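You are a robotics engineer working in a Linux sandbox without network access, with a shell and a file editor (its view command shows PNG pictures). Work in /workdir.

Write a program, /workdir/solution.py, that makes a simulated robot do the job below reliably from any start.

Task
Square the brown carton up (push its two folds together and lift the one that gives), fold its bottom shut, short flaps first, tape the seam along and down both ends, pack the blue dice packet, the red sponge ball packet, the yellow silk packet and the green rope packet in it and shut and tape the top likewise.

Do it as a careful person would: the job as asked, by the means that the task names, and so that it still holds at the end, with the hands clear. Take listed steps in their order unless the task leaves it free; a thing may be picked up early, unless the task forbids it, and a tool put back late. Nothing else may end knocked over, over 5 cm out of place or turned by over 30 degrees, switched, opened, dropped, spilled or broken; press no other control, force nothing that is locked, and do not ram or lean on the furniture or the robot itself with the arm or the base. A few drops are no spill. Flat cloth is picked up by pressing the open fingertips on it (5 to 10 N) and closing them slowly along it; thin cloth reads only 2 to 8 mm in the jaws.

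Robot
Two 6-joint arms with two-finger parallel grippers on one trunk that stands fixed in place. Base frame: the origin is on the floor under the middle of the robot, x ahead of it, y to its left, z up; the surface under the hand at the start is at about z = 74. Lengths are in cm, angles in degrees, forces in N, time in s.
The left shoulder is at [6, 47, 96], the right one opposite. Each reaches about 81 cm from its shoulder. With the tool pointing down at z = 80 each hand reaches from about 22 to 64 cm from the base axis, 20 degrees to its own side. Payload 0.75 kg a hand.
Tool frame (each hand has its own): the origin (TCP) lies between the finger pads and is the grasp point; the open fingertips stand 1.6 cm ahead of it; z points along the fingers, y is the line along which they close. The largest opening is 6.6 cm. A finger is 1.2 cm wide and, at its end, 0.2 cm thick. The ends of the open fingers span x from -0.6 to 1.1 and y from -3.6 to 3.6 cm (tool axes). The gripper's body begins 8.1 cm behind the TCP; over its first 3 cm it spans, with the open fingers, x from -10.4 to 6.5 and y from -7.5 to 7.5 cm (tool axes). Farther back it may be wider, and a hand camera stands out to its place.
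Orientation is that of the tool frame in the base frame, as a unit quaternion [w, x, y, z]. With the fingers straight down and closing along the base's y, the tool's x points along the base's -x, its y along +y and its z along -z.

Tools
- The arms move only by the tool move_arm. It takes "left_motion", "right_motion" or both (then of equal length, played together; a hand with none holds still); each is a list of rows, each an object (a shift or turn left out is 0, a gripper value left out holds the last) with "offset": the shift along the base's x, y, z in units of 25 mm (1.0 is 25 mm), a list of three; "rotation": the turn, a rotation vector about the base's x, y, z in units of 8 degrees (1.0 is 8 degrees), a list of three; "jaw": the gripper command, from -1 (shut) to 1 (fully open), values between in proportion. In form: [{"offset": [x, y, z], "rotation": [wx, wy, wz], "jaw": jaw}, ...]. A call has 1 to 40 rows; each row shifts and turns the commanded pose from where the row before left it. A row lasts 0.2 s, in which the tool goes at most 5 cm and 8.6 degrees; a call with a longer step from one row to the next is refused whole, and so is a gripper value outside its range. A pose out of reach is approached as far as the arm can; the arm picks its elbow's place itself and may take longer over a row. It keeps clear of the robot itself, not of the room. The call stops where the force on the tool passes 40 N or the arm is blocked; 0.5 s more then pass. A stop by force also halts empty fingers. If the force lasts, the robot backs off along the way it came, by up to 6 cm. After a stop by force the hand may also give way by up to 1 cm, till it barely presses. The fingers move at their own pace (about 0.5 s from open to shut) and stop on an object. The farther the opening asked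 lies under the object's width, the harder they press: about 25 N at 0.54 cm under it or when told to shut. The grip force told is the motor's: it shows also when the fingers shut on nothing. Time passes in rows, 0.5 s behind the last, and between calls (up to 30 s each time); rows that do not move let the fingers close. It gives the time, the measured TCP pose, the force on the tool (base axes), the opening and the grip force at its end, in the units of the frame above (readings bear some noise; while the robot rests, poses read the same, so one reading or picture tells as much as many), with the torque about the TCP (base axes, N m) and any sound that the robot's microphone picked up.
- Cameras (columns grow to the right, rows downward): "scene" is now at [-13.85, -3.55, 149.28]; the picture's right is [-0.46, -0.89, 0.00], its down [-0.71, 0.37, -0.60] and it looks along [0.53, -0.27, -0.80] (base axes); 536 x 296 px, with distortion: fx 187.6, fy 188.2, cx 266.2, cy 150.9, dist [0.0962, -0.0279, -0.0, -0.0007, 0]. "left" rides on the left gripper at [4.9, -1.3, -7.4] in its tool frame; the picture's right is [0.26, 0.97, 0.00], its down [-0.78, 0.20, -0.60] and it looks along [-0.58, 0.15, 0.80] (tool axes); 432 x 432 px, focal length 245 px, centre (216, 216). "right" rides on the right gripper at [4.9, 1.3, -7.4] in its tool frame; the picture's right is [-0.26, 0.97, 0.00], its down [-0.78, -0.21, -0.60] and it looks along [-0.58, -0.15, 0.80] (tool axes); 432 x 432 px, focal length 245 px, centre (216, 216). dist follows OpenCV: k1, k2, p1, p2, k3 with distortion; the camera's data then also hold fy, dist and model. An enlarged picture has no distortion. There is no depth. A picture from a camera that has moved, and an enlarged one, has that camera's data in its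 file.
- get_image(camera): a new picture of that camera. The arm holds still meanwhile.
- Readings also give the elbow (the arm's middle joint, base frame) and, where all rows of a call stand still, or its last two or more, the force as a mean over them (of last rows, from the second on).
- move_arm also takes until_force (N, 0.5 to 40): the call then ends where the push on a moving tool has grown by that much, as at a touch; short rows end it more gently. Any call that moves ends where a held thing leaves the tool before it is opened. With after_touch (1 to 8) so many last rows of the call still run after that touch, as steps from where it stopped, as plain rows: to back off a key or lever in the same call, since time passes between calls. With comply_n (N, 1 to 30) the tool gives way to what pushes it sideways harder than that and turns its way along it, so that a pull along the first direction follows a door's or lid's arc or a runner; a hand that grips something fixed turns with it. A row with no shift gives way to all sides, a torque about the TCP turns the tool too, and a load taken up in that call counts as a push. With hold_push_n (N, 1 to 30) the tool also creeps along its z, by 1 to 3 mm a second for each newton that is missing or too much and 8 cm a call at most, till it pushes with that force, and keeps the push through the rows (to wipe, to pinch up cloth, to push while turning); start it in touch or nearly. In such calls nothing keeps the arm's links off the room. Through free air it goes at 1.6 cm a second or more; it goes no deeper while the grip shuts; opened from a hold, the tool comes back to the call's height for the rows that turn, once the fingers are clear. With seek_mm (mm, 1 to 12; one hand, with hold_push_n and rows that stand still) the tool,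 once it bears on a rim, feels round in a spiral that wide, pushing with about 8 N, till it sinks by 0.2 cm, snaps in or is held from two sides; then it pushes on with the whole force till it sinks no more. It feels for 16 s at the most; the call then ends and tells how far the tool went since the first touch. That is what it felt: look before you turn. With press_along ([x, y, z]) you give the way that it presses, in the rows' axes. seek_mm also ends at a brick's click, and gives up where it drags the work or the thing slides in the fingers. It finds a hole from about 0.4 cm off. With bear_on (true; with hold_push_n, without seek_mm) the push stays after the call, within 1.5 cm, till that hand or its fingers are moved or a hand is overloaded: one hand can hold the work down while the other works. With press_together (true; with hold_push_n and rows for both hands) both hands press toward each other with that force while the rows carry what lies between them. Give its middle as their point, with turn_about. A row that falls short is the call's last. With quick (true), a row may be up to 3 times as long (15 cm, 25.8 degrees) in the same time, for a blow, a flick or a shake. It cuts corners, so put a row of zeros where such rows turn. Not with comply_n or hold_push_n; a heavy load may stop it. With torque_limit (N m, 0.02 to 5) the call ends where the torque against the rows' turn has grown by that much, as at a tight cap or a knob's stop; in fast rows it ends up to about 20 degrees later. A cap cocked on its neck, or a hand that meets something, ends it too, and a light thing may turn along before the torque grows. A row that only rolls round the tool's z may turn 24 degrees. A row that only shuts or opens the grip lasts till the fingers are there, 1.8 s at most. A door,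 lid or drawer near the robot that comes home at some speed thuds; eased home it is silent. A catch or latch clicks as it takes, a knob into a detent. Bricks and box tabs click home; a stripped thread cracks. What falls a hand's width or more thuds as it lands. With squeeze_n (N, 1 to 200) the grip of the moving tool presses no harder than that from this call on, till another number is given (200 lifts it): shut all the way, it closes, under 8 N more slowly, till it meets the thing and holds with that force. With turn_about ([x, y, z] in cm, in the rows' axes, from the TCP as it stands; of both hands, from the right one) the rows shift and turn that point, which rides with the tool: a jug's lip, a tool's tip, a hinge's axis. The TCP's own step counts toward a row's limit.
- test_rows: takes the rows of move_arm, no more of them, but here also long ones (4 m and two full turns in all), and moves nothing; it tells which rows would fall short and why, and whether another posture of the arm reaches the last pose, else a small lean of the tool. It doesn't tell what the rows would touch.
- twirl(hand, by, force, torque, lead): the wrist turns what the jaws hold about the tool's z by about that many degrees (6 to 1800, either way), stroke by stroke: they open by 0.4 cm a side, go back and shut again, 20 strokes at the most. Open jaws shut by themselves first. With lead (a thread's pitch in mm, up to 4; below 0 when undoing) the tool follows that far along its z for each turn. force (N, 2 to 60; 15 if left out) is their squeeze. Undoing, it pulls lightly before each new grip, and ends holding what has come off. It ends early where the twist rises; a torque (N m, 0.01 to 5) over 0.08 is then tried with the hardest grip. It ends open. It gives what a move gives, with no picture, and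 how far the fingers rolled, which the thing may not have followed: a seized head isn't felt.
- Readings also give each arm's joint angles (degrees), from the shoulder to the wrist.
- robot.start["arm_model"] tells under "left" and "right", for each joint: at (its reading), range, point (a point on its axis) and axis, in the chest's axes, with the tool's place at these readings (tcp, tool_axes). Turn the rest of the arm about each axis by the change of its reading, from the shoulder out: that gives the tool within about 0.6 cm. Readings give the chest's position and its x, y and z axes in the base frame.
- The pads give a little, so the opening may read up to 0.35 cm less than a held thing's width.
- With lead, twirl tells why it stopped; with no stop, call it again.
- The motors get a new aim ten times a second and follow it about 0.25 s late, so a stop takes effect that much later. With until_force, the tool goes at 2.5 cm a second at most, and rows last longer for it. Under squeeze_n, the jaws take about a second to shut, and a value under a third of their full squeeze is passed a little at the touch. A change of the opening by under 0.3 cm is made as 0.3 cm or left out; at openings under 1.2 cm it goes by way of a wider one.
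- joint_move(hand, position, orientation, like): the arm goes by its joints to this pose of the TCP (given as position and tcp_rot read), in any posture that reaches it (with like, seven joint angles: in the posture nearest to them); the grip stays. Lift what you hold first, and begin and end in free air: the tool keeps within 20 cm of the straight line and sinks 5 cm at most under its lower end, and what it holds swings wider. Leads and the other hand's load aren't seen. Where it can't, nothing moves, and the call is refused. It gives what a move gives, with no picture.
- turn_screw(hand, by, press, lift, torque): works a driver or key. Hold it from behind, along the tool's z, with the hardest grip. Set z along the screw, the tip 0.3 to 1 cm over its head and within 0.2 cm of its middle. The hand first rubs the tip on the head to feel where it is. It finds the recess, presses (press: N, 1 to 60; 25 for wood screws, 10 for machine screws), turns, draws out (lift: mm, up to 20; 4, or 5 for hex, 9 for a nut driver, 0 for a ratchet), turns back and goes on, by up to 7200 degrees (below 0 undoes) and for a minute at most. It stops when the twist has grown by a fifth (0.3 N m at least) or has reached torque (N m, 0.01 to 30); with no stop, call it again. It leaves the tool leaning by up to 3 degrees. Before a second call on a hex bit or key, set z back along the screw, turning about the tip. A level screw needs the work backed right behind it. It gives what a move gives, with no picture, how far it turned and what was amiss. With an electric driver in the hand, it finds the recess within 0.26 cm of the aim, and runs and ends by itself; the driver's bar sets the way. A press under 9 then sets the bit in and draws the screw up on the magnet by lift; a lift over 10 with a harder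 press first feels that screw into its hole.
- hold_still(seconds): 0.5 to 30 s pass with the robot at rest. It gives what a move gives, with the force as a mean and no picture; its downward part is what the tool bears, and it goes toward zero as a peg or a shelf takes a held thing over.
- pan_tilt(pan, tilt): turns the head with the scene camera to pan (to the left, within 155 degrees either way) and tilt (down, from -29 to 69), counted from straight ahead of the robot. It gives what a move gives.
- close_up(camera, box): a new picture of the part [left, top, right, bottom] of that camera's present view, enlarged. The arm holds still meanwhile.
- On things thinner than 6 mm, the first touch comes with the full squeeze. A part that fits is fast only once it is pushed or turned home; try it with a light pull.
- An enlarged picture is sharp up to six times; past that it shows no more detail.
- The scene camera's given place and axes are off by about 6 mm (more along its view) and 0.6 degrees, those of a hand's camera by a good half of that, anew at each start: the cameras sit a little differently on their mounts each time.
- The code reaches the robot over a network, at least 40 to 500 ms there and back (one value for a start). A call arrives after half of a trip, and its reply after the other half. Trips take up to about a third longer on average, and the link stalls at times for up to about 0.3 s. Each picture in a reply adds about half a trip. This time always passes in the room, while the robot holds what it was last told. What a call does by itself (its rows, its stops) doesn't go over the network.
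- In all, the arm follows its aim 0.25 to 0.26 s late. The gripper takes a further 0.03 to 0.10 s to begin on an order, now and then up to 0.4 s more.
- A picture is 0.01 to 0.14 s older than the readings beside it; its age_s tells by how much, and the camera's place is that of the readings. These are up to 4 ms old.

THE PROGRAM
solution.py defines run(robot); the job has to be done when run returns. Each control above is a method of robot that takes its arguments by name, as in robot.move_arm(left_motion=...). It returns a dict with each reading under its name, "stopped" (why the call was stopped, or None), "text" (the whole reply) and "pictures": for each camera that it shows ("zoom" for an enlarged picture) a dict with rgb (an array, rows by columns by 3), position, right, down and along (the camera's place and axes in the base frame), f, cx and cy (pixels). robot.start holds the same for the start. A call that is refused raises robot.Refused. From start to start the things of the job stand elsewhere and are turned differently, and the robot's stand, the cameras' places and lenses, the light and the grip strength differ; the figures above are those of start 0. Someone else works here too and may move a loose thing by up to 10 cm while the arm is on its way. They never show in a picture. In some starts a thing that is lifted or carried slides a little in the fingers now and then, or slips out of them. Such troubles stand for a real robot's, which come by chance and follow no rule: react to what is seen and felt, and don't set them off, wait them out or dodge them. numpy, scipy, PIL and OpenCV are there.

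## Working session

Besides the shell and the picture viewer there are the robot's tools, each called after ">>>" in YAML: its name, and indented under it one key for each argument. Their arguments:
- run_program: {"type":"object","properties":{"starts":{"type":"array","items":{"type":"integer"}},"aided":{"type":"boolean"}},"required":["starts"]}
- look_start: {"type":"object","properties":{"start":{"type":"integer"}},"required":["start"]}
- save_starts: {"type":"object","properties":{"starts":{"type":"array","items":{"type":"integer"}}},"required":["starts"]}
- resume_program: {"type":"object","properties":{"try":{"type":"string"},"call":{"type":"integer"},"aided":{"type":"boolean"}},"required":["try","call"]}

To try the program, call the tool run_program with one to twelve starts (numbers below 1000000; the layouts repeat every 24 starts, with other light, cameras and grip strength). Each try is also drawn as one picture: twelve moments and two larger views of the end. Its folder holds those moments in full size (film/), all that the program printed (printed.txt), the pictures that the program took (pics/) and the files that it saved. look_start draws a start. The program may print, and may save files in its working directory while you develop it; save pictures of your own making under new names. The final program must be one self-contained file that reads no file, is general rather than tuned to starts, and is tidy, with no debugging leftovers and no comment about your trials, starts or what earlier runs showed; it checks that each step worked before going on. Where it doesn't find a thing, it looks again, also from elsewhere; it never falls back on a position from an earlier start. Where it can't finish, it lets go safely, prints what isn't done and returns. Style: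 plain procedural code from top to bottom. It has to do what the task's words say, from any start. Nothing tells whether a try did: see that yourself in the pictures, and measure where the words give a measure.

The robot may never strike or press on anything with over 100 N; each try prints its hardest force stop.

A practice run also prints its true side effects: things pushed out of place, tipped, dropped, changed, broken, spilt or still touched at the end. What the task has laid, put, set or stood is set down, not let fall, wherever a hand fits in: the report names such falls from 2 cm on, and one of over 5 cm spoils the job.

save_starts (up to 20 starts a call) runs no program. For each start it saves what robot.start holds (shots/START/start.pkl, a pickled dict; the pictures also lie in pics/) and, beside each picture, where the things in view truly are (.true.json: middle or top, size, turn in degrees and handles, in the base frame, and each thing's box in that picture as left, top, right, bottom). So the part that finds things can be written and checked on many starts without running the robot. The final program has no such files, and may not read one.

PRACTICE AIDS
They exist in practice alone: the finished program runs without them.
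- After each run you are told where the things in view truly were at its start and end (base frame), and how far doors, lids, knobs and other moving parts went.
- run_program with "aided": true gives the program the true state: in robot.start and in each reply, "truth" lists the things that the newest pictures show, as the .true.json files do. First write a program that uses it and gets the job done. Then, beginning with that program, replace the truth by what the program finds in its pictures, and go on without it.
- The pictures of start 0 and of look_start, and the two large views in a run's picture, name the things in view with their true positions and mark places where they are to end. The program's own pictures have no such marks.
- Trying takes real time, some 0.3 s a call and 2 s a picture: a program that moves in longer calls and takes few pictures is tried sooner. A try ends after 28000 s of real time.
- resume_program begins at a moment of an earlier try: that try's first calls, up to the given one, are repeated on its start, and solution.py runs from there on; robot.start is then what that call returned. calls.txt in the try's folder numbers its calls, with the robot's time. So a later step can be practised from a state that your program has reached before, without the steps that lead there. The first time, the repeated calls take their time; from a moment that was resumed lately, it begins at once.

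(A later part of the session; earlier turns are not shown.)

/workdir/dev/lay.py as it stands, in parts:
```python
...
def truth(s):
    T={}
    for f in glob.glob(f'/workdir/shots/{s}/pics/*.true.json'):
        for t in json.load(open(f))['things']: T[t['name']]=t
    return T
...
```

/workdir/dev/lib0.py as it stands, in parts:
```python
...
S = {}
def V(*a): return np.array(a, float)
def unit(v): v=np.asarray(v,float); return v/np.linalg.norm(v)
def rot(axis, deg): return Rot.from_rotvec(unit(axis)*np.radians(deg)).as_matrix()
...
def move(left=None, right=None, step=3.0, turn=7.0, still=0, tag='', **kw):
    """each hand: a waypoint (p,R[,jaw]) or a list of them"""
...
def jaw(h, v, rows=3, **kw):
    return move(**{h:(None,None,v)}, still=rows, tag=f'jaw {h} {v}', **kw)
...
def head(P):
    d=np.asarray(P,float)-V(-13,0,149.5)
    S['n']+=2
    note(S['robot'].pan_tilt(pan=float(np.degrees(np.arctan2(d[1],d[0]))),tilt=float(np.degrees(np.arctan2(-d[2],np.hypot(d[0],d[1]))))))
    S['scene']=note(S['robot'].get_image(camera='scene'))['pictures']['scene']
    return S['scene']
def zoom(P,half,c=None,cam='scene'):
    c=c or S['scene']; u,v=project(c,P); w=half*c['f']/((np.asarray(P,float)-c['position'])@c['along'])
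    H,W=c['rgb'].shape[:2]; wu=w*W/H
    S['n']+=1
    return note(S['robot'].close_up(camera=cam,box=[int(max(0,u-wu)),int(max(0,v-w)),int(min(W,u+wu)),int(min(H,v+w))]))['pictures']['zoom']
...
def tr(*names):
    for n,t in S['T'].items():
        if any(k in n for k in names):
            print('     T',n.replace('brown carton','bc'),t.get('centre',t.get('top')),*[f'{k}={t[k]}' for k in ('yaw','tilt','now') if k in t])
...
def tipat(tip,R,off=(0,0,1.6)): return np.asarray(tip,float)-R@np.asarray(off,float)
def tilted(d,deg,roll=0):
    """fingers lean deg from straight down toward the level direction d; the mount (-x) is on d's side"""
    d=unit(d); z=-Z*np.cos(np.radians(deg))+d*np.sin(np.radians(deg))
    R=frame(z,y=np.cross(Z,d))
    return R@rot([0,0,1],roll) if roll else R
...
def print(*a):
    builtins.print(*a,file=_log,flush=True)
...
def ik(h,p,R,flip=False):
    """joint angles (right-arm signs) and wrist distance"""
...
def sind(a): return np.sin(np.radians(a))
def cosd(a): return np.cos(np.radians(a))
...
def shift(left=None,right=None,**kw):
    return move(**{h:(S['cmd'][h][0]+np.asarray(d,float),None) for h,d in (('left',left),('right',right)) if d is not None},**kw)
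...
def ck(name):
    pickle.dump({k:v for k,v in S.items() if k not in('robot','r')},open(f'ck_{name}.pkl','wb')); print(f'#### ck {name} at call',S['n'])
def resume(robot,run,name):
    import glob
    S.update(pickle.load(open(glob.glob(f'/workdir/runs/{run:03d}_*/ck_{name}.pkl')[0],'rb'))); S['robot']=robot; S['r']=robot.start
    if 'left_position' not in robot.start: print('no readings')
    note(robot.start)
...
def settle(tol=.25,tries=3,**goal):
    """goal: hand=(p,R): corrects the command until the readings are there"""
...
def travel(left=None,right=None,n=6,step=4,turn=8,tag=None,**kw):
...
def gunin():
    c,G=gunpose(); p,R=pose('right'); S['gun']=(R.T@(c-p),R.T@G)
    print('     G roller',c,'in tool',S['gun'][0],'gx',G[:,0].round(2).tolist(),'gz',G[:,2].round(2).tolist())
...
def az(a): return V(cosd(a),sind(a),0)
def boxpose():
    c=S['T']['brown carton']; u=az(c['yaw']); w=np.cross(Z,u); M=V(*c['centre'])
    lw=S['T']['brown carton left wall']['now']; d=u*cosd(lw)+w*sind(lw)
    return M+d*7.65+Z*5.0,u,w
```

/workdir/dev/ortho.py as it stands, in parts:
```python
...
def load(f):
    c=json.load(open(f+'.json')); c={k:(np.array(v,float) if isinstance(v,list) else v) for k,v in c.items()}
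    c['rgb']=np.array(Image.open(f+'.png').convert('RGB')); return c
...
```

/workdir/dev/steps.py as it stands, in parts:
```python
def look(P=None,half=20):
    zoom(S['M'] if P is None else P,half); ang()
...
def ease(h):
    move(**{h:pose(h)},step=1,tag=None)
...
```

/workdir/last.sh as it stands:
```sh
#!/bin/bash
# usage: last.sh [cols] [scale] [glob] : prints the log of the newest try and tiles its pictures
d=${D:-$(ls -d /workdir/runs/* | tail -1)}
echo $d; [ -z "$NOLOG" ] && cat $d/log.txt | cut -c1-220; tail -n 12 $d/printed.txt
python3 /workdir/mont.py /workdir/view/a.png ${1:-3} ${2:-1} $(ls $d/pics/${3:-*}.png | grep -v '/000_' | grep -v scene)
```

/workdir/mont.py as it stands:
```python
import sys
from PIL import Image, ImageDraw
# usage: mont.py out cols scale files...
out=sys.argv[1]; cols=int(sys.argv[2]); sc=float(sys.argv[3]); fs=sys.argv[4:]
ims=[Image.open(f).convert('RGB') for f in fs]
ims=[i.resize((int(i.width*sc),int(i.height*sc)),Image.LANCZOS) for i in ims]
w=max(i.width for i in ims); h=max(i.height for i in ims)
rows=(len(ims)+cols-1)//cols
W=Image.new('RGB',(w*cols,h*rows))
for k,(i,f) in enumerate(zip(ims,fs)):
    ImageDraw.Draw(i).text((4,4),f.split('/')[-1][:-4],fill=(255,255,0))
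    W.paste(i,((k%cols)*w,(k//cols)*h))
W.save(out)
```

View /workdir/view/a.png

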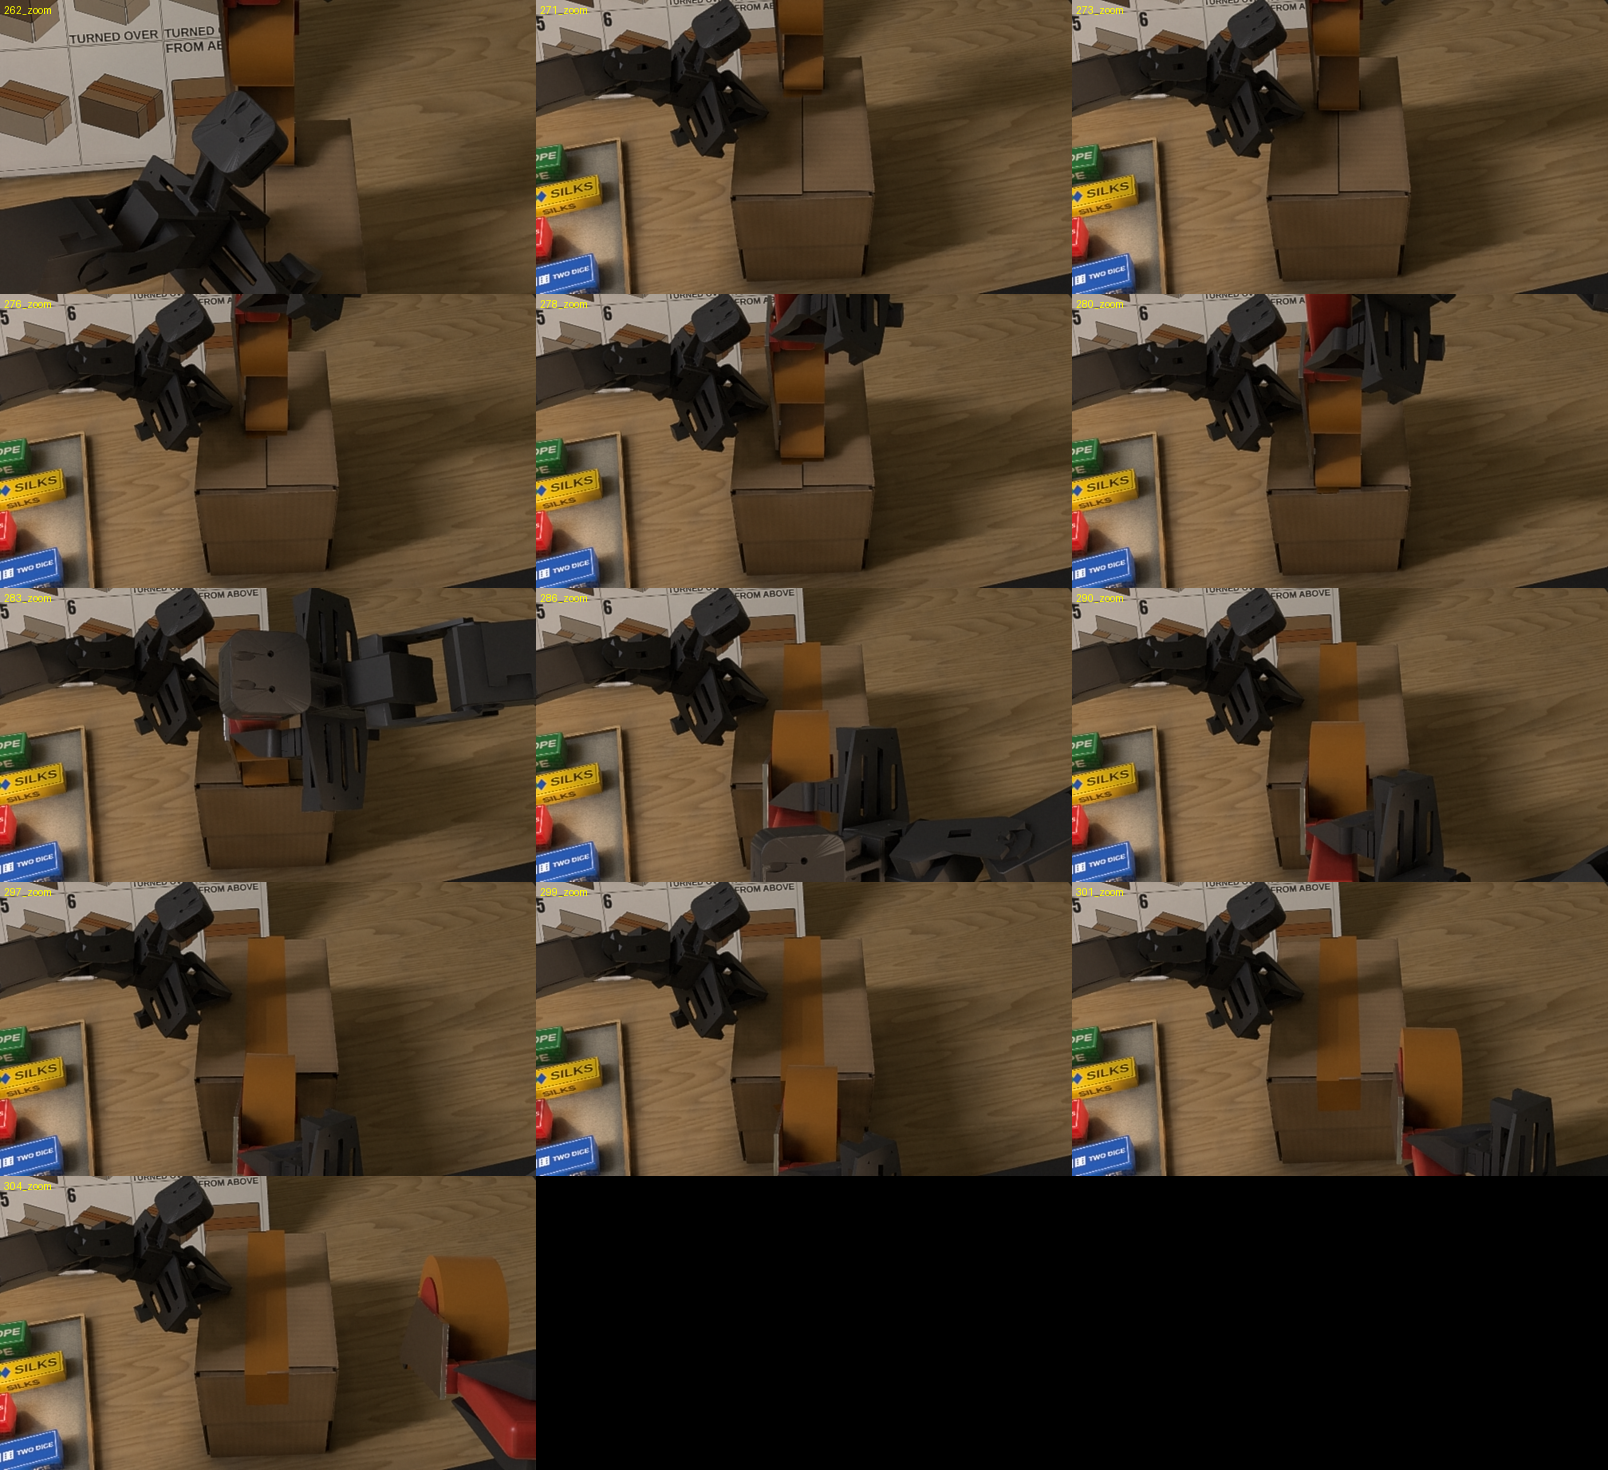

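```bash
cd /workdir; python3 - <<'EOF'
import sys,pickle,numpy as np; sys.path.insert(0,'dev')
from lay import *
st=pickle.load(open('shots/21/start.pkl','rb'))
for h in ('left','right'):
    m=st['arm_model'][h]
    print(h,[ (j['range']) for j in m['joints']] if 'joints' in m else m)
for s in range(24):
    T=truth(s); tr=T.get('stock tray',{})
    o=[]
    for n,t in T.items():
        if 'packet' in n:
            c=np.array(t['centre'][:2]); o.append(f"{n[0]}({c[0]:.0f},{c[1]:.0f})y{t['yaw']:.0f} L{np.hypot(*(c-[6,47])):.0f} R{np.hypot(*(c-[6,-47])):.0f}")
    print(s,np.round(tr.get('centre',[0,0])[:2]),tr.get('yaw'),' | '.join(o))
EOF
```

```text
left {'at': [41.11, 9.17, 0.0, 80.76, -0.03, 90.97, 40.91], 'range': [[-175.0, 175.0], [-104.0, 70.0], [0.0, 0.0], [2.0, 178.0], [-175.0, 175.0], [-105.0, 126.0], [-175.0, 175.0]], 'point': [[6.0, 47.0, -4.81], [6.0, 47.0, 0.0], [6.0, 47.0, 0.0], [14.03, 39.99, 28.67], [29.1, 26.84, 28.7], [36.63, 20.26, 28.71], [36.51, 20.38, 18.24]], 'axis': [[0.0, 0.0, -1.0], [0.6576, 0.7534, 0.0], [0.0, 0.0, 0.0], [0.6576, 0.7534, 0.0], [-0.7534, 0.6576, -0.0013], [0.6576, 0.7534, 0.0005], [0.0114, -0.0107, 0.9999]], 'slides': [False, False, False, False, False, False, False], 'tcp': [36.41, 20.48, 8.74], 'tool_axes': [[-0.9999, 0.0027, 0.0106], [0.0028, 0.9999, 0.0106], [-0.0106, 0.0107, -0.9999]]}
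right {'at': [61.2, 19.75, 0.0, 66.48, -0.05, 94.56, 60.89], 'range': [[-175.0, 175.0], [-104.0, 70.0], [0.0, 0.0], [2.0, 178.0], [-175.0, 175.0], [-105.0, 126.0], [-175.0, 175.0]], 'point': [[6.0, -47.0, -4.8], [6.0, -47.0, 0.0], [6.0, -47.0, 0.0], [13.58, -33.21, 26.22], [23.2, -15.72, 27.54], [28.0, -6.98, 28.2], [27.94, -7.11, 17.73]], 'axis': [[0.0, 0.0, 1.0], [-0.8763, 0.4818, 0.0], [0.0, 0.0, 0.0], [-0.8763, 0.4818, 0.0], [0.4807, 0.8744, 0.0658], [-0.8763, 0.4818, -0.0009], [-0.0058, -0.0125, -0.9999]], 'slides': [False, False, False, False, False, False, False], 'tcp': [27.9, -7.22, 8.23], 'tool_axes': [[-1.0, -0.0045, 0.0051], [-0.0045, 0.9999, -0.0125], [-0.005, -0.0125, -0.9999]]}
0 [41.  6.] -99.0 b(31,5)y-96 L49 R58 | r(38,9)y-101 L50 R65 | y(44,3)y-97 L58 R63 | g(51,6)y-102 L61 R69
1 [50. 16.] 1.0 b(52,6)y4 L62 R71 | r(47,13)y-1 L53 R72 | y(52,19)y3 L54 R81 | g(48,26)y-2 L47 R84
2 [50. 24.] -85.0 b(41,21)y-82 L43 R77 | r(47,27)y-87 L45 R85 | y(54,23)y-83 L54 R85 | g(60,27)y-88 L57 R92
3 [48. 16.] 102.0 b(57,20)y105 L57 R84 | r(52,14)y100 L57 R76 | y(44,17)y104 L49 R75 | g(39,12)y99 L48 R67
4 [48. 14.] 0.0 b(51,4)y3 L62 R68 | r(45,11)y-2 L53 R70 | y(50,18)y2 L53 R78 | g(46,24)y-3 L46 R81
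5 [50. 18.] -96.0 b(40,16)y-93 L46 R72 | r(47,21)y-98 L49 R80 | y(54,15)y-94 L57 R78 | g(60,19)y-99 L61 R85
6 [44. 20.] 175.0 b(42,30)y178 L40 R85 | r(47,23)y173 L48 R81 | y(42,16)y177 L47 R73 | g(45,10)y172 L54 R69
7 [49. 10.] 89.0 b(58,12)y92 L63 R79 | r(52,7)y87 L61 R71 | y(45,12)y91 L53 R71 | g(39,8)y86 L51 R64
8 [40. 16.] -97.0 b(31,15)y-94 L40 R67 | r(38,20)y-99 L42 R74 | y(44,14)y-95 L50 R72 | g(50,17)y-100 L53 R78
9 [0 0] None b(62,8)y106 L68 R79 | r(57,2)y101 L68 R70 | y(49,5)y105 L60 R67 | g(44,-0)y100 L61 R60
10 [56.  8.] -94.0 b(46,6)y-91 L57 R66 | r(53,11)y-96 L59 R74 | y(59,5)y-92 L67 R75 | g(66,9)y-97 L71 R82
11 [52. 18.] 77.0 b(62,18)y80 L63 R86 | r(54,14)y75 L58 R78 | y(49,21)y79 L50 R80 | g(42,18)y74 L46 R75
12 [0 0] None b(40,5)y-84 L54 R62 | r(46,10)y-89 L54 R70 | y(53,6)y-85 L63 R71 | g(59,10)y-90 L65 R78
13 [39. 13.] 105.0 b(48,18)y108 L51 R77 | r(43,11)y103 L52 R69 | y(35,14)y107 L44 R68 | g(30,9)y102 L45 R61
14 [0 0] None b(42,16)y-102 L48 R72 | r(50,19)y-107 L52 R80 | y(55,13)y-103 L60 R77 | g(62,15)y-108 L64 R84
15 [44. 17.] -97.0 b(35,16)y-94 L43 R69 | r(42,20)y-99 L45 R76 | y(48,14)y-95 L53 R74 | g(54,18)y-100 L57 R81
16 [44. 10.] -87.0 b(35,8)y-84 L49 R62 | r(41,13)y-89 L49 R70 | y(48,9)y-85 L57 R70 | g(54,13)y-90 L59 R77
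17 [43. 10.] 102.0 b(52,14)y105 L56 R77 | r(46,8)y100 L56 R68 | y(39,11)y104 L49 R67 | g(34,6)y99 L50 R60
18 [50. 21.] 102.0 b(59,25)y105 L57 R90 | r(54,19)y100 L55 R81 | y(46,22)y104 L47 R80 | g(41,17)y99 L46 R73
19 [37. 14.] -3.0 b(39,4)y0 L54 R61 | r(34,11)y-5 L46 R65 | y(40,18)y-1 L45 R73 | g(36,24)y-6 L38 R77
20 [40. 14.] -90.0 b(30,11)y-87 L43 R63 | r(37,17)y-92 L43 R71 | y(43,12)y-88 L51 R70 | g(50,16)y-93 L54 R76
21 [44. 21.] -89.0 b(34,19)y-86 L40 R71 | r(41,24)y-91 L41 R79 | y(47,19)y-87 L50 R78 | g(54,24)y-92 L53 R85
22 [39. 18.] -90.0 b(30,15)y-87 L40 R66 | r(36,20)y-92 L40 R74 | y(43,16)y-88 L48 R72 | g(49,20)y-93 L51 R79
23 [45. 19.] -91.0 b(36,16)y-88 L43 R70 | r(42,22)y-93 L44 R78 | y(49,17)y-89 L53 R77 | g(55,20)y-94 L56 R84
```

```bash
cd /workdir; cat >> dev/steps.py <<'EOF'
def gunback():
    P,R=S['gunhome']; W=V(38,-46,104)
    Rv=tilted(az(np.degrees(np.arctan2(R[1,2],R[0,2]))),0,180)
    q=ik('right',W,Rv)[0][5]
    travel(right=(W,Rv@rot(Z,-(q+90))),step=2,turn=5,n=8)
    move(right=[(W,Rv@rot(Z,-a)) for a in np.linspace(q+90,0,8)],turn=8,tag='w'); head(P+Z*8); zoom(P+V(8,0,10),22); gunin()
    gx=unit(R[:,0]*V(1,1,0))
    way=[(P+gx*20*(1-cosd(b))+Z*(20*sind(b)+.5),R) for b in (55,45,36,27,18,9)]
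    move(right=way[0],step=2,tag=None); move(right=way[1:4],step=1); zoom(P+V(8,0,5),20)
    move(right=way[4:]+[(P,R)],step=1,still=2); zoom(P+V(8,0,5),20)
    jaw('right',.7,3); ease('right'); shift(right=Z*14,step=2); zoom(P+V(8,0,5),20); tr('gun')
EOF
cat > dev/e25.py <<'EOF'
def run(robot):
    resume(robot,49,'down')
    M=S['M']; _,u,w=boxpose(); t=-u
    shift(right=t*4,step=1); shift(right=-w*10+Z*6+t*2,step=1); 
    ease('left'); shift(left=Z*6,step=.7,tag=None); shift(left=w*12+Z*6,step=1.5,tag=None)
    gunback(); head(M); look(); ck('taped')
EOF
cat dev/lib0.py dev/steps.py dev/e25.py > solution.py
```

```text
(no output)
```

>>> resume_program:
  try: "049_start21"
  call: 252
  aided: true

```text
start 21: the program ran to its end; ended at 335 s after 22 calls; force stops 0; side effects: none; picture: runs/050_start21/film.png
truly, at the start (base frame, cm): brown carton middle [37.4, -4.2, 74.2], turned -88.0 degrees; blue dice packet middle [34.2, 18.6, 76.0], turned -86.0 degrees; brown carton inside top [33.0, -4.3, 81.8], turned -88.0 degrees; red sponge ball packet middle [40.6, 24.2, 76.5], turned -91.0 degrees; yellow silk packet middle [47.3, 19.4, 75.8], turned -87.0 degrees; green rope packet middle [53.5, 23.5, 76.3], turned -92.0 degrees; brown carton left bottom flap middle [28.8, -1.0, 74.8], turned to 0.0 degrees (shut 90.0, open 0.0); brown carton front bottom flap middle [28.5, -4.5, 74.2], turned to 0.0 degrees (shut 90.0, open 0.0); stock tray middle [43.7, 21.3, 74.6], turned -89.0 degrees; brown carton left wall middle [37.3, -0.7, 74.8], turned to 2.0 degrees (shut 90.0, open 0.0); brown carton back bottom flap middle [29.1, -19.5, 75.1], turned to 0.0 degrees (shut 90.0, open 0.0); brown carton back wall middle [38.0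, -19.2, 75.1], turned to 178.0 degrees (shut 90.0, open 0.0); brown carton left top flap middle [45.8, -0.4, 74.8], turned to 0.0 degrees (shut 90.0, open 0.0); brown carton front top flap middle [46.3, -3.9, 74.2], turned to 0.0 degrees (shut 90.0, open 0.0); brown carton back top flap middle [46.8, -18.8, 75.1], turned to 0.0 degrees (shut 90.0, open 0.0); red tape gun middle [44.3, -37.6, 76.9], turned 12.0 degrees
truly, at the end (base frame, cm): brown carton middle [38.3, -20.6, 86.6], turned -12.0 degrees; blue dice packet middle [34.2, 18.6, 76.0], turned -86.0 degrees; brown carton inside top [39.9, -13.1, 91.1], turned -12.0 degrees; red sponge ball packet middle [40.6, 24.2, 76.5], turned -91.0 degrees; yellow silk packet middle [47.3, 19.4, 75.8], turned -87.0 degrees; green rope packet middle [53.5, 23.5, 76.3], turned -92.0 degrees; red tape gun middle [44.9, -37.2, 76.9], turned 18.0 degrees; brown carton back bottom flap middle [40.4, -9.3, 91.7], turned to 90.4 degrees (shut 90.0, open 0.0); brown carton back wall middle [41.2, -5.5, 86.6], turned to 88.6 degrees (shut 90.0, open 0.0); brown carton right bottom flap middle [46.9, -14.7, 91.3], turned to 90.6 degrees (shut 90.0, open 0.0); brown carton front top flap middle [38.3, -20.6, 77.8], turned to 0.8 degrees (shut 90.0, open 0.0); brown carton left bottom flap middle [32.6, -11.4, 91.2], turned to 91.6 degrees (shut 90.0, open 0.0); brown carton front bottom flap middle [39.1, -16.9, 91.7], turned to 90.2 degrees (shut 90.0, open 0.0); brown carton right wall middle [50.7, -15.4, 86.6], turned to 91.4 degrees (shut 90.0, open 0.0); brown carton left wall middle [28.8, -10.7, 86.6], turned to 91.4 degrees (shut 90.0, open 0.0); brown carton back top flap middle [41.2, -5.6, 77.8], turned to 1.1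 degrees (shut 90.0, open 0.0)
truly, parts that move: brown carton left bottom flap turns from 90 (shut) to 0 (open) degrees: 0 at the start, 0 to 91.7 on the way, 91.6 at the end; brown carton front bottom flap turns from 90 (shut) to 0 (open) degrees: 0 at the start, 0 to 90.3 on the way, 90.2 at the end; brown carton left wall turns from 90 (shut) to 0 (open) degrees: 2 at the start, 2 to 91.4 on the way, 91.4 at the end; brown carton back bottom flap turns from 90 (shut) to 0 (open) degrees: 0 at the start, 0 to 90.4 on the way, 90.4 at the end; brown carton back wall turns from 90 (shut) to 0 (open) degrees: 178 at the start, 88.6 to 178 on the way, 88.6 at the end; brown carton left top flap turns from 90 (shut) to 0 (open) degrees: 0 at the start, 0 to 0 on the way, -0 at the end; brown carton front top flap turns from 90 (shut) to 0 (open) degrees: 0 at the start, 0 to 0.8 on the way, 0.8 at the end; brown carton back top flap turns from 90 (shut) to 0 (open) degrees: 0 at the start, 0 to 1.1 on the way, 1.1 at the end
```

```bash
cd /workdir; ./last.sh 3 1
```

```text
/workdir/runs/050_start21
[253]  t=295.8 | r p[12.3 -5.9 98.4] e[ 0.3 -0.1 -1.1] a1.1 F[ 2.6 -8.5 -4.3] g2.23
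[254]  t=298.8 | r p[  8.1 -14.7 104.5] e[ 0.2  0.5 -1.1] a0.6 F[-2.8  9.8 -6.1] g2.23
     >>[254] heard: snap
[259] w t=318.1 | r p[ 37.9 -45.7 103.3] e[-0.1  0.3 -0.7] a2.4 F[-2.9 -0.5 -4. ] g2.23
     G roller [ 52.5 -45.4  88.8] in tool [14.5  4.7 13.9] gx [0.63, 0.15, -0.76] gz [0.72, 0.25, 0.65]
[264]  t=324.9 | r p[ 41.8 -40.   85.2] e[-0.1  0.2 -0.5] a2.1 F[ 7.6  1.3 -1.4] g2.17
[266]  t=328.4 | r p[ 40.  -40.5  76.3] e[0.1 0.3 0.1] a1.4 F[ 1.2 -0.1  4.1] g2.17
[268] jaw right 0.7 t=330.9 | r p[ 40.  -40.5  76.3] e[0.1 0.3 0.1] a1.4 F[-3.  -1.2  0.5] g5.57
[270]  t=333.6 | r p[ 39.7 -40.4  89.2] e[-0.3  0.1 -1.2] a2.8 F[ 0.9 -0.5 -6.3] g5.57
     T red tape gun [44.9, -37.2, 76.9] yaw=18.0 tilt=0
     A bbf=90 btf=1 bw=89 fbf=90 ftf=1 lbf=92 ltf=-0 lw=91 rbf=91 rtf=0 rw=91 [38.3, -20.6, 86.6] -12.0 90
#### ck taped at call 274
```

View /workdir/view/a.png

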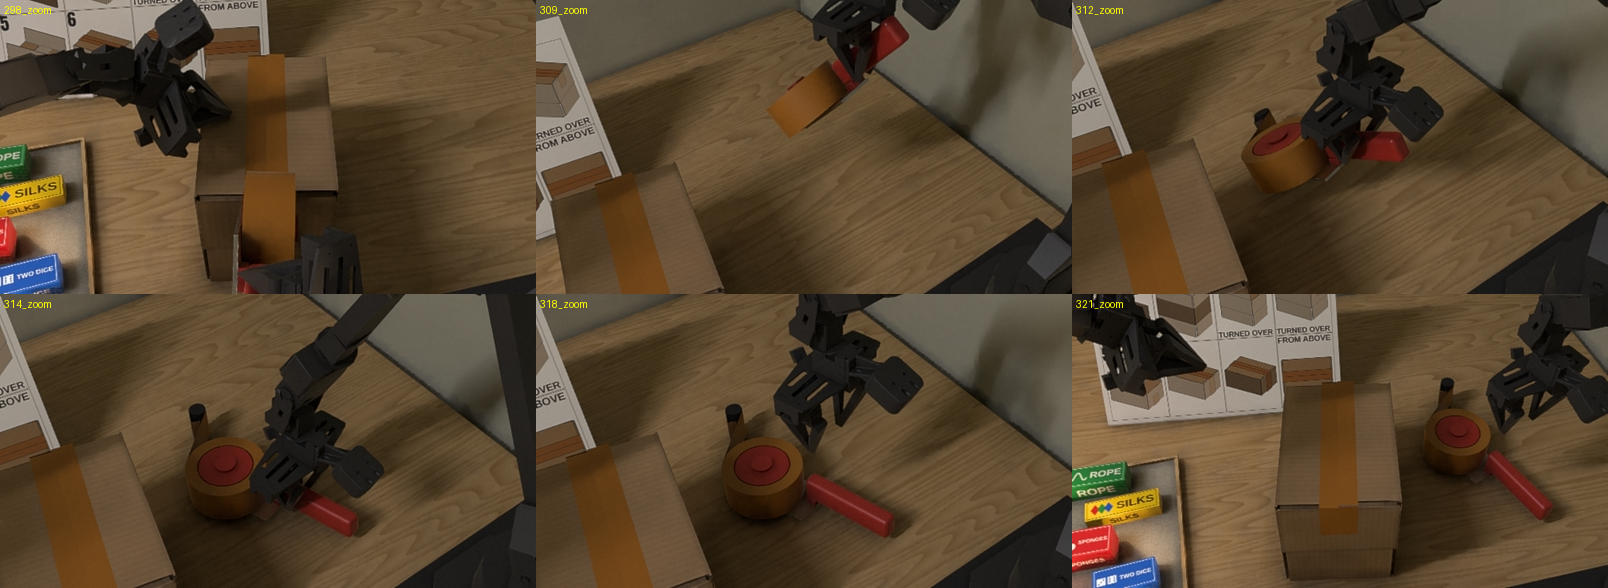

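```bash
cd /workdir; cat > /tmp/k.py <<'EOF'
import os; os.chdir('/tmp')
exec(open('/workdir/dev/lib0.py').read().split('import builtins')[0]+'\nSH='+open('/workdir/dev/lib0.py').read().split('\nSH=')[1])
EOF
cat > /tmp/k2.py <<'EOF'
exec(open('/tmp/k.py').read())
for B,yaw in ((V(40,-13,85),-12),(V(44,-20,85),-12),(V(40,-13,85),-25),(V(44,-20,85),-30)):
  u=az(yaw); w=np.cross(Z,u); print(B,yaw)
  for h,s in (('left',1),('right',-1)):
    o=[]
    for roll,tilt,dz in ((180,68,0),(180,90,8),(90,90,9),(0,90,6),(0,72,-3.5)):
        R=tilted(-s*w,tilt,roll*s); q,d=ik(h,tipat(B+Z*dz+s*w*7.8,R),R); o.append(f'{q.round()} d{d:.0f}')
    print(h); print('  ','\n   '.join(o))
EOF
python3 /tmp/k2.py
```

```text
[ 40. -13.  85.] -12
left
   [-40.  51.  74. -86.  56. -62.] d52
   [ -38.   50.   77. -106.   69.  -51.] d51
   [ -38.   49.   77. -106.   69. -142.] d51
   [ -38.   52.   76. -107.   70.  131.] d51
   [-39.  57.  73. -93.  58. 126.] d52
right
   [ 14.  24. 134. 105.  60.  23.] d29
   [ 11.  24. 135. 111.  82.  20.] d29
   [ 11.  22. 135. 111.  81. 111.] d28
   [  11.   28.  134.  112.   83. -164.] d29
   [  13.   34.  132.  110.   67. -167.] d30
[ 44. -20.  85.] -12
left
   [-42.  70.  35. -73.  57. -86.] d59
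   [ -41.   67.   42. -100.   63.  -69.] d58
   [ -41.   66.   42.  -99.   62. -160.] d58
   [ -41.   69.   41. -101.   63.  112.] d59
   [-42.  75.  34. -80.  57. 101.] d59
right
   [ -0.  27. 127.  90.  65.  28.] d32
   [ -3.  27. 127.  98.  86.  25.] d32
   [ -3.  25. 127.  98.  86. 117.] d32
   [  -3.   31.  127.   98.   87. -158.] d32
   [  -1.   36.  125.   94.   70. -161.] d33
[ 40. -13.  85.] -25
left
   [-37.  64.  48. -73.  71. -74.] d58
   [-36.  63.  49. -94.  80. -67.] d57
   [ -36.   62.   50.  -94.   80. -158.] d57
   [-36.  65.  49. -94.  80. 114.] d57
   [-37.  70.  45. -78.  72. 111.] d58
right
   [ 22.  20. 144. 131.  57.  12.] d24
   [ 19.  20. 147. 133.  81.  10.] d23
   [ 19.  17. 147. 133.  79. 102.] d23
   [  19.   25.  146.  134.   84. -174.] d23
   [  21.   33.  143.  135.   69. -177.] d25
[ 44. -20.  85.] -30
left
   [-40.  81.  11. -68.  80. -91.] d67
   [-38.  81.  11. -90.  82. -87.] d67
   [ -38.   80.   11.  -90.   82. -178.] d67
   [-38.  83.  11. -91.  82.  94.] d67
   [-39.  85.  11. -73.  79.  94.] d68
right
   [  7.  21. 144. 120.  59.  15.] d24
   [  4.  20. 145. 123.  82.  12.] d24
   [  4.  18. 146. 123.  81. 104.] d23
   [   4.   25.  145.  123.   85. -172.] d24
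   [   6.   33.  142.  124.   69. -175.] d25
```

```bash
cd /workdir; cat >> dev/steps.py <<'EOF'
def flip(push=6):
    M,u,w=boxpose(); B=M*V(1,1,0)+Z*84.8
    def at(s,roll,tilt,dz,out=0,B=B):
        R=tilted(-s*w,tilt,roll*s); return (tipat(B+Z*dz+s*w*(7.85+out),R),R,1)
    HS=(('left',1),('right',-1))
    travel(**{h:at(s,180,55,16,5) for h,s in HS},n=10)
    move(**{h:at(s,180,66,0,3) for h,s in HS},step=2,tag='pre'); settle(**{h:at(s,180,66,0,1.5)[:2] for h,s in HS}); look(B,26)
    shift(left=-w*2,right=w*2,step=.5,still=2); look(B,26)
    def rel(way):
        return {h:[(S['cmd'][h][0]+at(s,*p)[0]-at(s,*way[0])[0],at(s,*p)[1]@at(s,*way[0])[1].T@S['cmd'][h][1]) for p in way[1:]] for h,s in HS}
    kw=dict(hold_push_n=push,press_together=True)
    move(**rel([(180,66,0),(180,66,0)]),still=6,**kw); look(B,26)
    move(**rel([(180,66,0),(180,78,5),(180,90,9)]),step=1,turn=4,**kw); look(B+Z*5,26)
    move(**rel([(180,90,9),(225,90,9),(270,90,9)]),turn=7,**kw); look(B+Z*5,26)
    move(**rel([(270,90,9),(315,90,9),(360,90,7)]),turn=7,**kw); look(B+Z*5,26)
    move(**rel([(0,90,7),(0,80,2),(0,74,-2)]),step=1,turn=4,**kw); look(B,26)
    move(**rel([(0,74,-2),(0,74,-4)]),step=.5,still=2,**kw); look(B,26)
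    shift(left=w*5,right=-w*5,step=.7); shift(left=w*3+Z*16,right=-w*3+Z*16,step=2); look(B,26)
EOF
cat > dev/e25.py <<'EOF'
def run(robot):
    resume(robot,50,'taped')
    flip(); tr('carton'); ck('flipped')
EOF
cat dev/lib0.py dev/steps.py dev/e25.py > solution.py
```

```text
(no output)
```

>>> resume_program:
  try: "050_start21"
  call: 274
  aided: true

```text
start 21: the program ran to its end; ended at 368 s after 22 calls; force stops 0; side effects: none; picture: runs/051_start21/film.png
truly, at the start (base frame, cm): brown carton middle [37.4, -4.2, 74.2], turned -88.0 degrees; blue dice packet middle [34.2, 18.6, 76.0], turned -86.0 degrees; brown carton inside top [33.0, -4.3, 81.8], turned -88.0 degrees; red sponge ball packet middle [40.6, 24.2, 76.5], turned -91.0 degrees; yellow silk packet middle [47.3, 19.4, 75.8], turned -87.0 degrees; green rope packet middle [53.5, 23.5, 76.3], turned -92.0 degrees; brown carton left bottom flap middle [28.8, -1.0, 74.8], turned to 0.0 degrees (shut 90.0, open 0.0); brown carton front bottom flap middle [28.5, -4.5, 74.2], turned to 0.0 degrees (shut 90.0, open 0.0); stock tray middle [43.7, 21.3, 74.6], turned -89.0 degrees; brown carton left wall middle [37.3, -0.7, 74.8], turned to 2.0 degrees (shut 90.0, open 0.0); brown carton back bottom flap middle [29.1, -19.5, 75.1], turned to 0.0 degrees (shut 90.0, open 0.0); brown carton back wall middle [38.0, -19.2, 75.1], turned to 178.0 degrees (shut 90.0, open 0.0); brown carton left top flap middle [45.8, -0.4, 74.8], turned to 0.0 degrees (shut 90.0, open 0.0); brown carton front top flap middle [46.3, -3.9, 74.2], turned to 0.0 degrees (shut 90.0, open 0.0); brown carton back top flap middle [46.8, -18.8, 75.1], turned to 0.0 degrees (shut 90.0,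 open 0.0); red tape gun middle [44.3, -37.6, 76.9], turned 12.0 degrees
truly, at the end (base frame, cm): brown carton middle [39.4, -21.3, 79.2], turned 166.0 degrees; blue dice packet middle [34.2, 18.6, 76.0], turned -86.0 degrees; red sponge ball packet middle [40.6, 24.2, 76.5], turned -91.0 degrees; yellow silk packet middle [47.3, 19.4, 75.8], turned -87.0 degrees; green rope packet middle [53.5, 23.5, 76.3], turned -92.0 degrees; brown carton back top flap middle [43.4, -6.5, 88.1], turned to 0.5 degrees (shut 90.0, open 0.0); brown carton front top flap middle [39.4, -21.3, 88.1], turned to 0.7 degrees (shut 90.0, open 0.0); brown carton back wall middle [43.4, -6.5, 79.2], turned to 88.6 degrees (shut 90.0, open 0.0); brown carton right top flap middle [30.5, -11.2, 87.7], turned to -0.0 degrees (shut 90.0, open 0.0); brown carton left top flap middle [52.3, -16.5, 87.7], turned to 0.0 degrees (shut 90.0, open 0.0); brown carton right wall middle [30.5, -11.2, 79.2], turned to 91.4 degrees (shut 90.0, open 0.0); red tape gun middle [44.9, -37.2, 76.9], turned 18.0 degrees; brown carton back bottom flap middle [42.5, -10.2, 74.2], turned to 90.2 degrees (shut 90.0, open 0.0); brown carton front bottom flap middle [40.3, -17.6, 74.2], turned to 90.1 degrees (shut 90.0, open 0.0); brown carton left wall middle [52.3, -16.5, 79.2], turned to 91.4 degrees (shut 90.0, open 0.0); brown carton left bottom flap middle [48.6, -15.5, 74.6], turned to 89.9 degrees (shut 90.0, open 0.0)
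truly, parts that move: brown carton left bottom flap turns from 90 (shut) to 0 (open) degrees: 0 at the start, 0 to 91.6 on the way, 89.9 at the end; brown carton front bottom flap turns from 90 (shut) to 0 (open) degrees: 0 at the start, 0 to 90.2 on the way, 90.1 at the end; brown carton left wall turns from 90 (shut) to 0 (open) degrees: 2 at the start, 2 to 91.4 on the way, 91.4 at the end; brown carton back bottom flap turns from 90 (shut) to 0 (open) degrees: 0 at the start, 0 to 90.4 on the way, 90.2 at the end; brown carton back wall turns from 90 (shut) to 0 (open) degrees: 178 at the start, 88.6 to 178 on the way, 88.6 at the end; brown carton left top flap turns from 90 (shut) to 0 (open) degrees: 0 at the start, 0 to 0 on the way, 0 at the end; brown carton front top flap turns from 90 (shut) to 0 (open) degrees: 0 at the start, 0 to 0.8 on the way, 0.7 at the end; brown carton back top flap turns from 90 (shut) to 0 (open) degrees: 0 at the start, 0 to 1.1 on the way, 0.5 at the end
```

```bash
cd /workdir; ./last.sh 3 1
```

```text
/workdir/runs/051_start21
[276] pre t=344.4 | l p[42.7 -1.4 85.9] e[ 0.4 -0.4  0.4] a1.8 F[ 1.5 -0.7  4.1] g6.61 | r p[ 37.2 -25.1  85.2] e[ 0.  -0.  -0.3] a1.6 F[1.9 0.5 4.1] g6.58
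     A bbf=90 btf=1 bw=89 fbf=90 ftf=1 lbf=92 ltf=-0 lw=91 rbf=91 rtf=0 rw=91 [38.3, -20.6, 86.6] -12.0 90
[280]  t=347.8 | l p[43.3 -3.1 85.1] e[ 2.1  1.1 -0.3] a3.1 F[-9.6 15.1  4. ] g6.61 | r p[ 38.5 -22.5  85.3] e[ 0.3 -0.8 -0.5] a1.8 F[-6.1 -9.4  6.2] g6.58
     A bbf=90 btf=1 bw=89 fbf=90 ftf=1 lbf=92 ltf=-0 lw=91 rbf=90 rtf=0 rw=91 [38.1, -20.6, 86.9] -14.0 91
[282]  t=349.9 | l p[43.5 -3.1 85.1] e[ 2.2  1.1 -0.3] a3.3 F[-9.5 15.3  4.1] g6.61 | r p[ 38.5 -22.5  85.3] e[ 0.3 -0.8 -0.6] a1.8 F[-5.7 -8.   4.2] g6.58
     A bbf=90 btf=1 bw=89 fbf=90 ftf=1 lbf=92 ltf=-0 lw=91 rbf=90 rtf=0 rw=91 [38.1, -20.6, 86.9] -14.0 91
[284]  t=352.3 | l p[45.4 -2.6 92.5] e[ 4.1  1.5 -1.3] a5.9 F[-1.3 15.  -0.1] g6.58 | r p[ 39.3 -22.   93.7] e[ 1.1 -0.2 -0.5] a2.6 F[ -0.6 -12.4   3.2] g6.55
     A bbf=90 btf=0 bw=89 fbf=90 ftf=1 lbf=92 ltf=-0 lw=91 rbf=90 rtf=0 rw=91 [39.1, -20.2, 93.6] -14.0 97
[286]  t=356.0 | l p[45.4 -2.7 93.3] e[ 4.1  1.4 -0.4] a4.9 F[-0.9 13.9  1.5] g6.61 | r p[ 39.  -22.   93.3] e[ 0.8 -0.2 -0.9] a3.3 F[ -5.9 -11.   -2.2] g6.61
     A bbf=90 btf=0 bw=89 fbf=90 ftf=1 lbf=90 ltf=-0 lw=91 rbf=90 rtf=0 rw=91 [39.3, -20.5, 92.3] 34.0 92
[288]  t=359.4 | l p[45.2 -2.7 91.6] e[ 3.9  1.4 -0.2] a2.3 F[-3.4 14.   4.2] g6.61 | r p[ 39.1 -21.9  91.7] e[ 0.9 -0.1 -0.5] a2.1 F[ -2.9 -10.2   4.7] g6.58
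     A bbf=90 btf=0 bw=89 fbf=90 ftf=1 lbf=90 ltf=-0 lw=91 rbf=90 rtf=0 rw=91 [40.2, -20.5, 91.2] 167.0 93
[290]  t=361.9 | l p[44.1 -3.  82.8] e[ 2.8  1.1 -0.4] a1.1 F[-9.4 16.9  5.1] g6.61 | r p[ 38.6 -21.9  83.2] e[ 0.4 -0.2 -0.5] a1.4 F[-6.2 -9.8  4.1] g6.58
     A bbf=90 btf=0 bw=89 fbf=90 ftf=1 lbf=90 ltf=0 lw=91 rbf=90 rtf=-0 rw=91 [39.5, -20.7, 79.4] 166.0 91
[292]  t=363.7 | l p[43.9 -3.  80.7] e[ 2.6  1.1 -0.5] a1.1 F[-8.5 16.7  6.3] g6.61 | r p[ 38.5 -22.   81. ] e[ 0.4 -0.2 -0.6] a1.8 F[-6.7 -9.3  6.6] g6.58
     A bbf=90 btf=0 bw=89 fbf=90 ftf=1 lbf=90 ltf=0 lw=91 rbf=90 rtf=-0 rw=91 [39.5, -20.7, 79.3] 166.0 90
[294]  t=366.0 | l p[42.5 -0.2 79.8] e[ 0.2 -1.  -1.4] a2.1 F[ 11.2  -9.5 -11. ] g6.61 | r p[ 37.2 -25.7  80.9] e[ 0.1  0.9 -0.7] a0.6 F[ 3.9  0.3 -6.5] g6.58
[295]  t=368.4 | l p[43.3  2.4 95.6] e[ 0.4 -1.3 -1.6] a2.2 F[ 7.9 -6.2 -5.9] g6.61 | r p[ 36.7 -28.8  96.7] e[ 0.1  0.7 -1. ] a1.1 F[-0.2  1.3 -6.7] g6.58
     A bbf=90 btf=0 bw=89 fbf=90 ftf=1 lbf=90 ltf=0 lw=91 rbf=90 rtf=-0 rw=91 [39.4, -21.3, 79.2] 166.0 90
     T bc [39.4, -21.3, 79.2] yaw=166.0 tilt=90
     T bc inside [36.9, -11.9, 92.2] yaw=34.0
     T bc left bottom flap [48.6, -15.5, 74.6] now=89.9
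     T bc front bottom flap [40.3, -17.6, 74.2] now=90.1
     T bc left wall [52.3, -16.5, 79.2] now=91.4
     T bc back bottom flap [42.5, -10.2, 74.2] now=90.2
     T bc back wall [43.4, -6.5, 79.2] now=88.6
     T bc left top flap [52.3, -16.5, 87.7] now=0.0
     T bc front top flap [39.4, -21.3, 88.1] now=0.7
     T bc back top flap [43.4, -6.5, 88.1] now=0.5
     T bc right bottom flap [34.7, -11.8, 86.3] now=89.9
     T bc right wall [30.5, -11.2, 79.2] now=91.4
     T bc right top flap [30.5, -11.2, 87.7] now=-0.0
#### ck flipped at call 296
```

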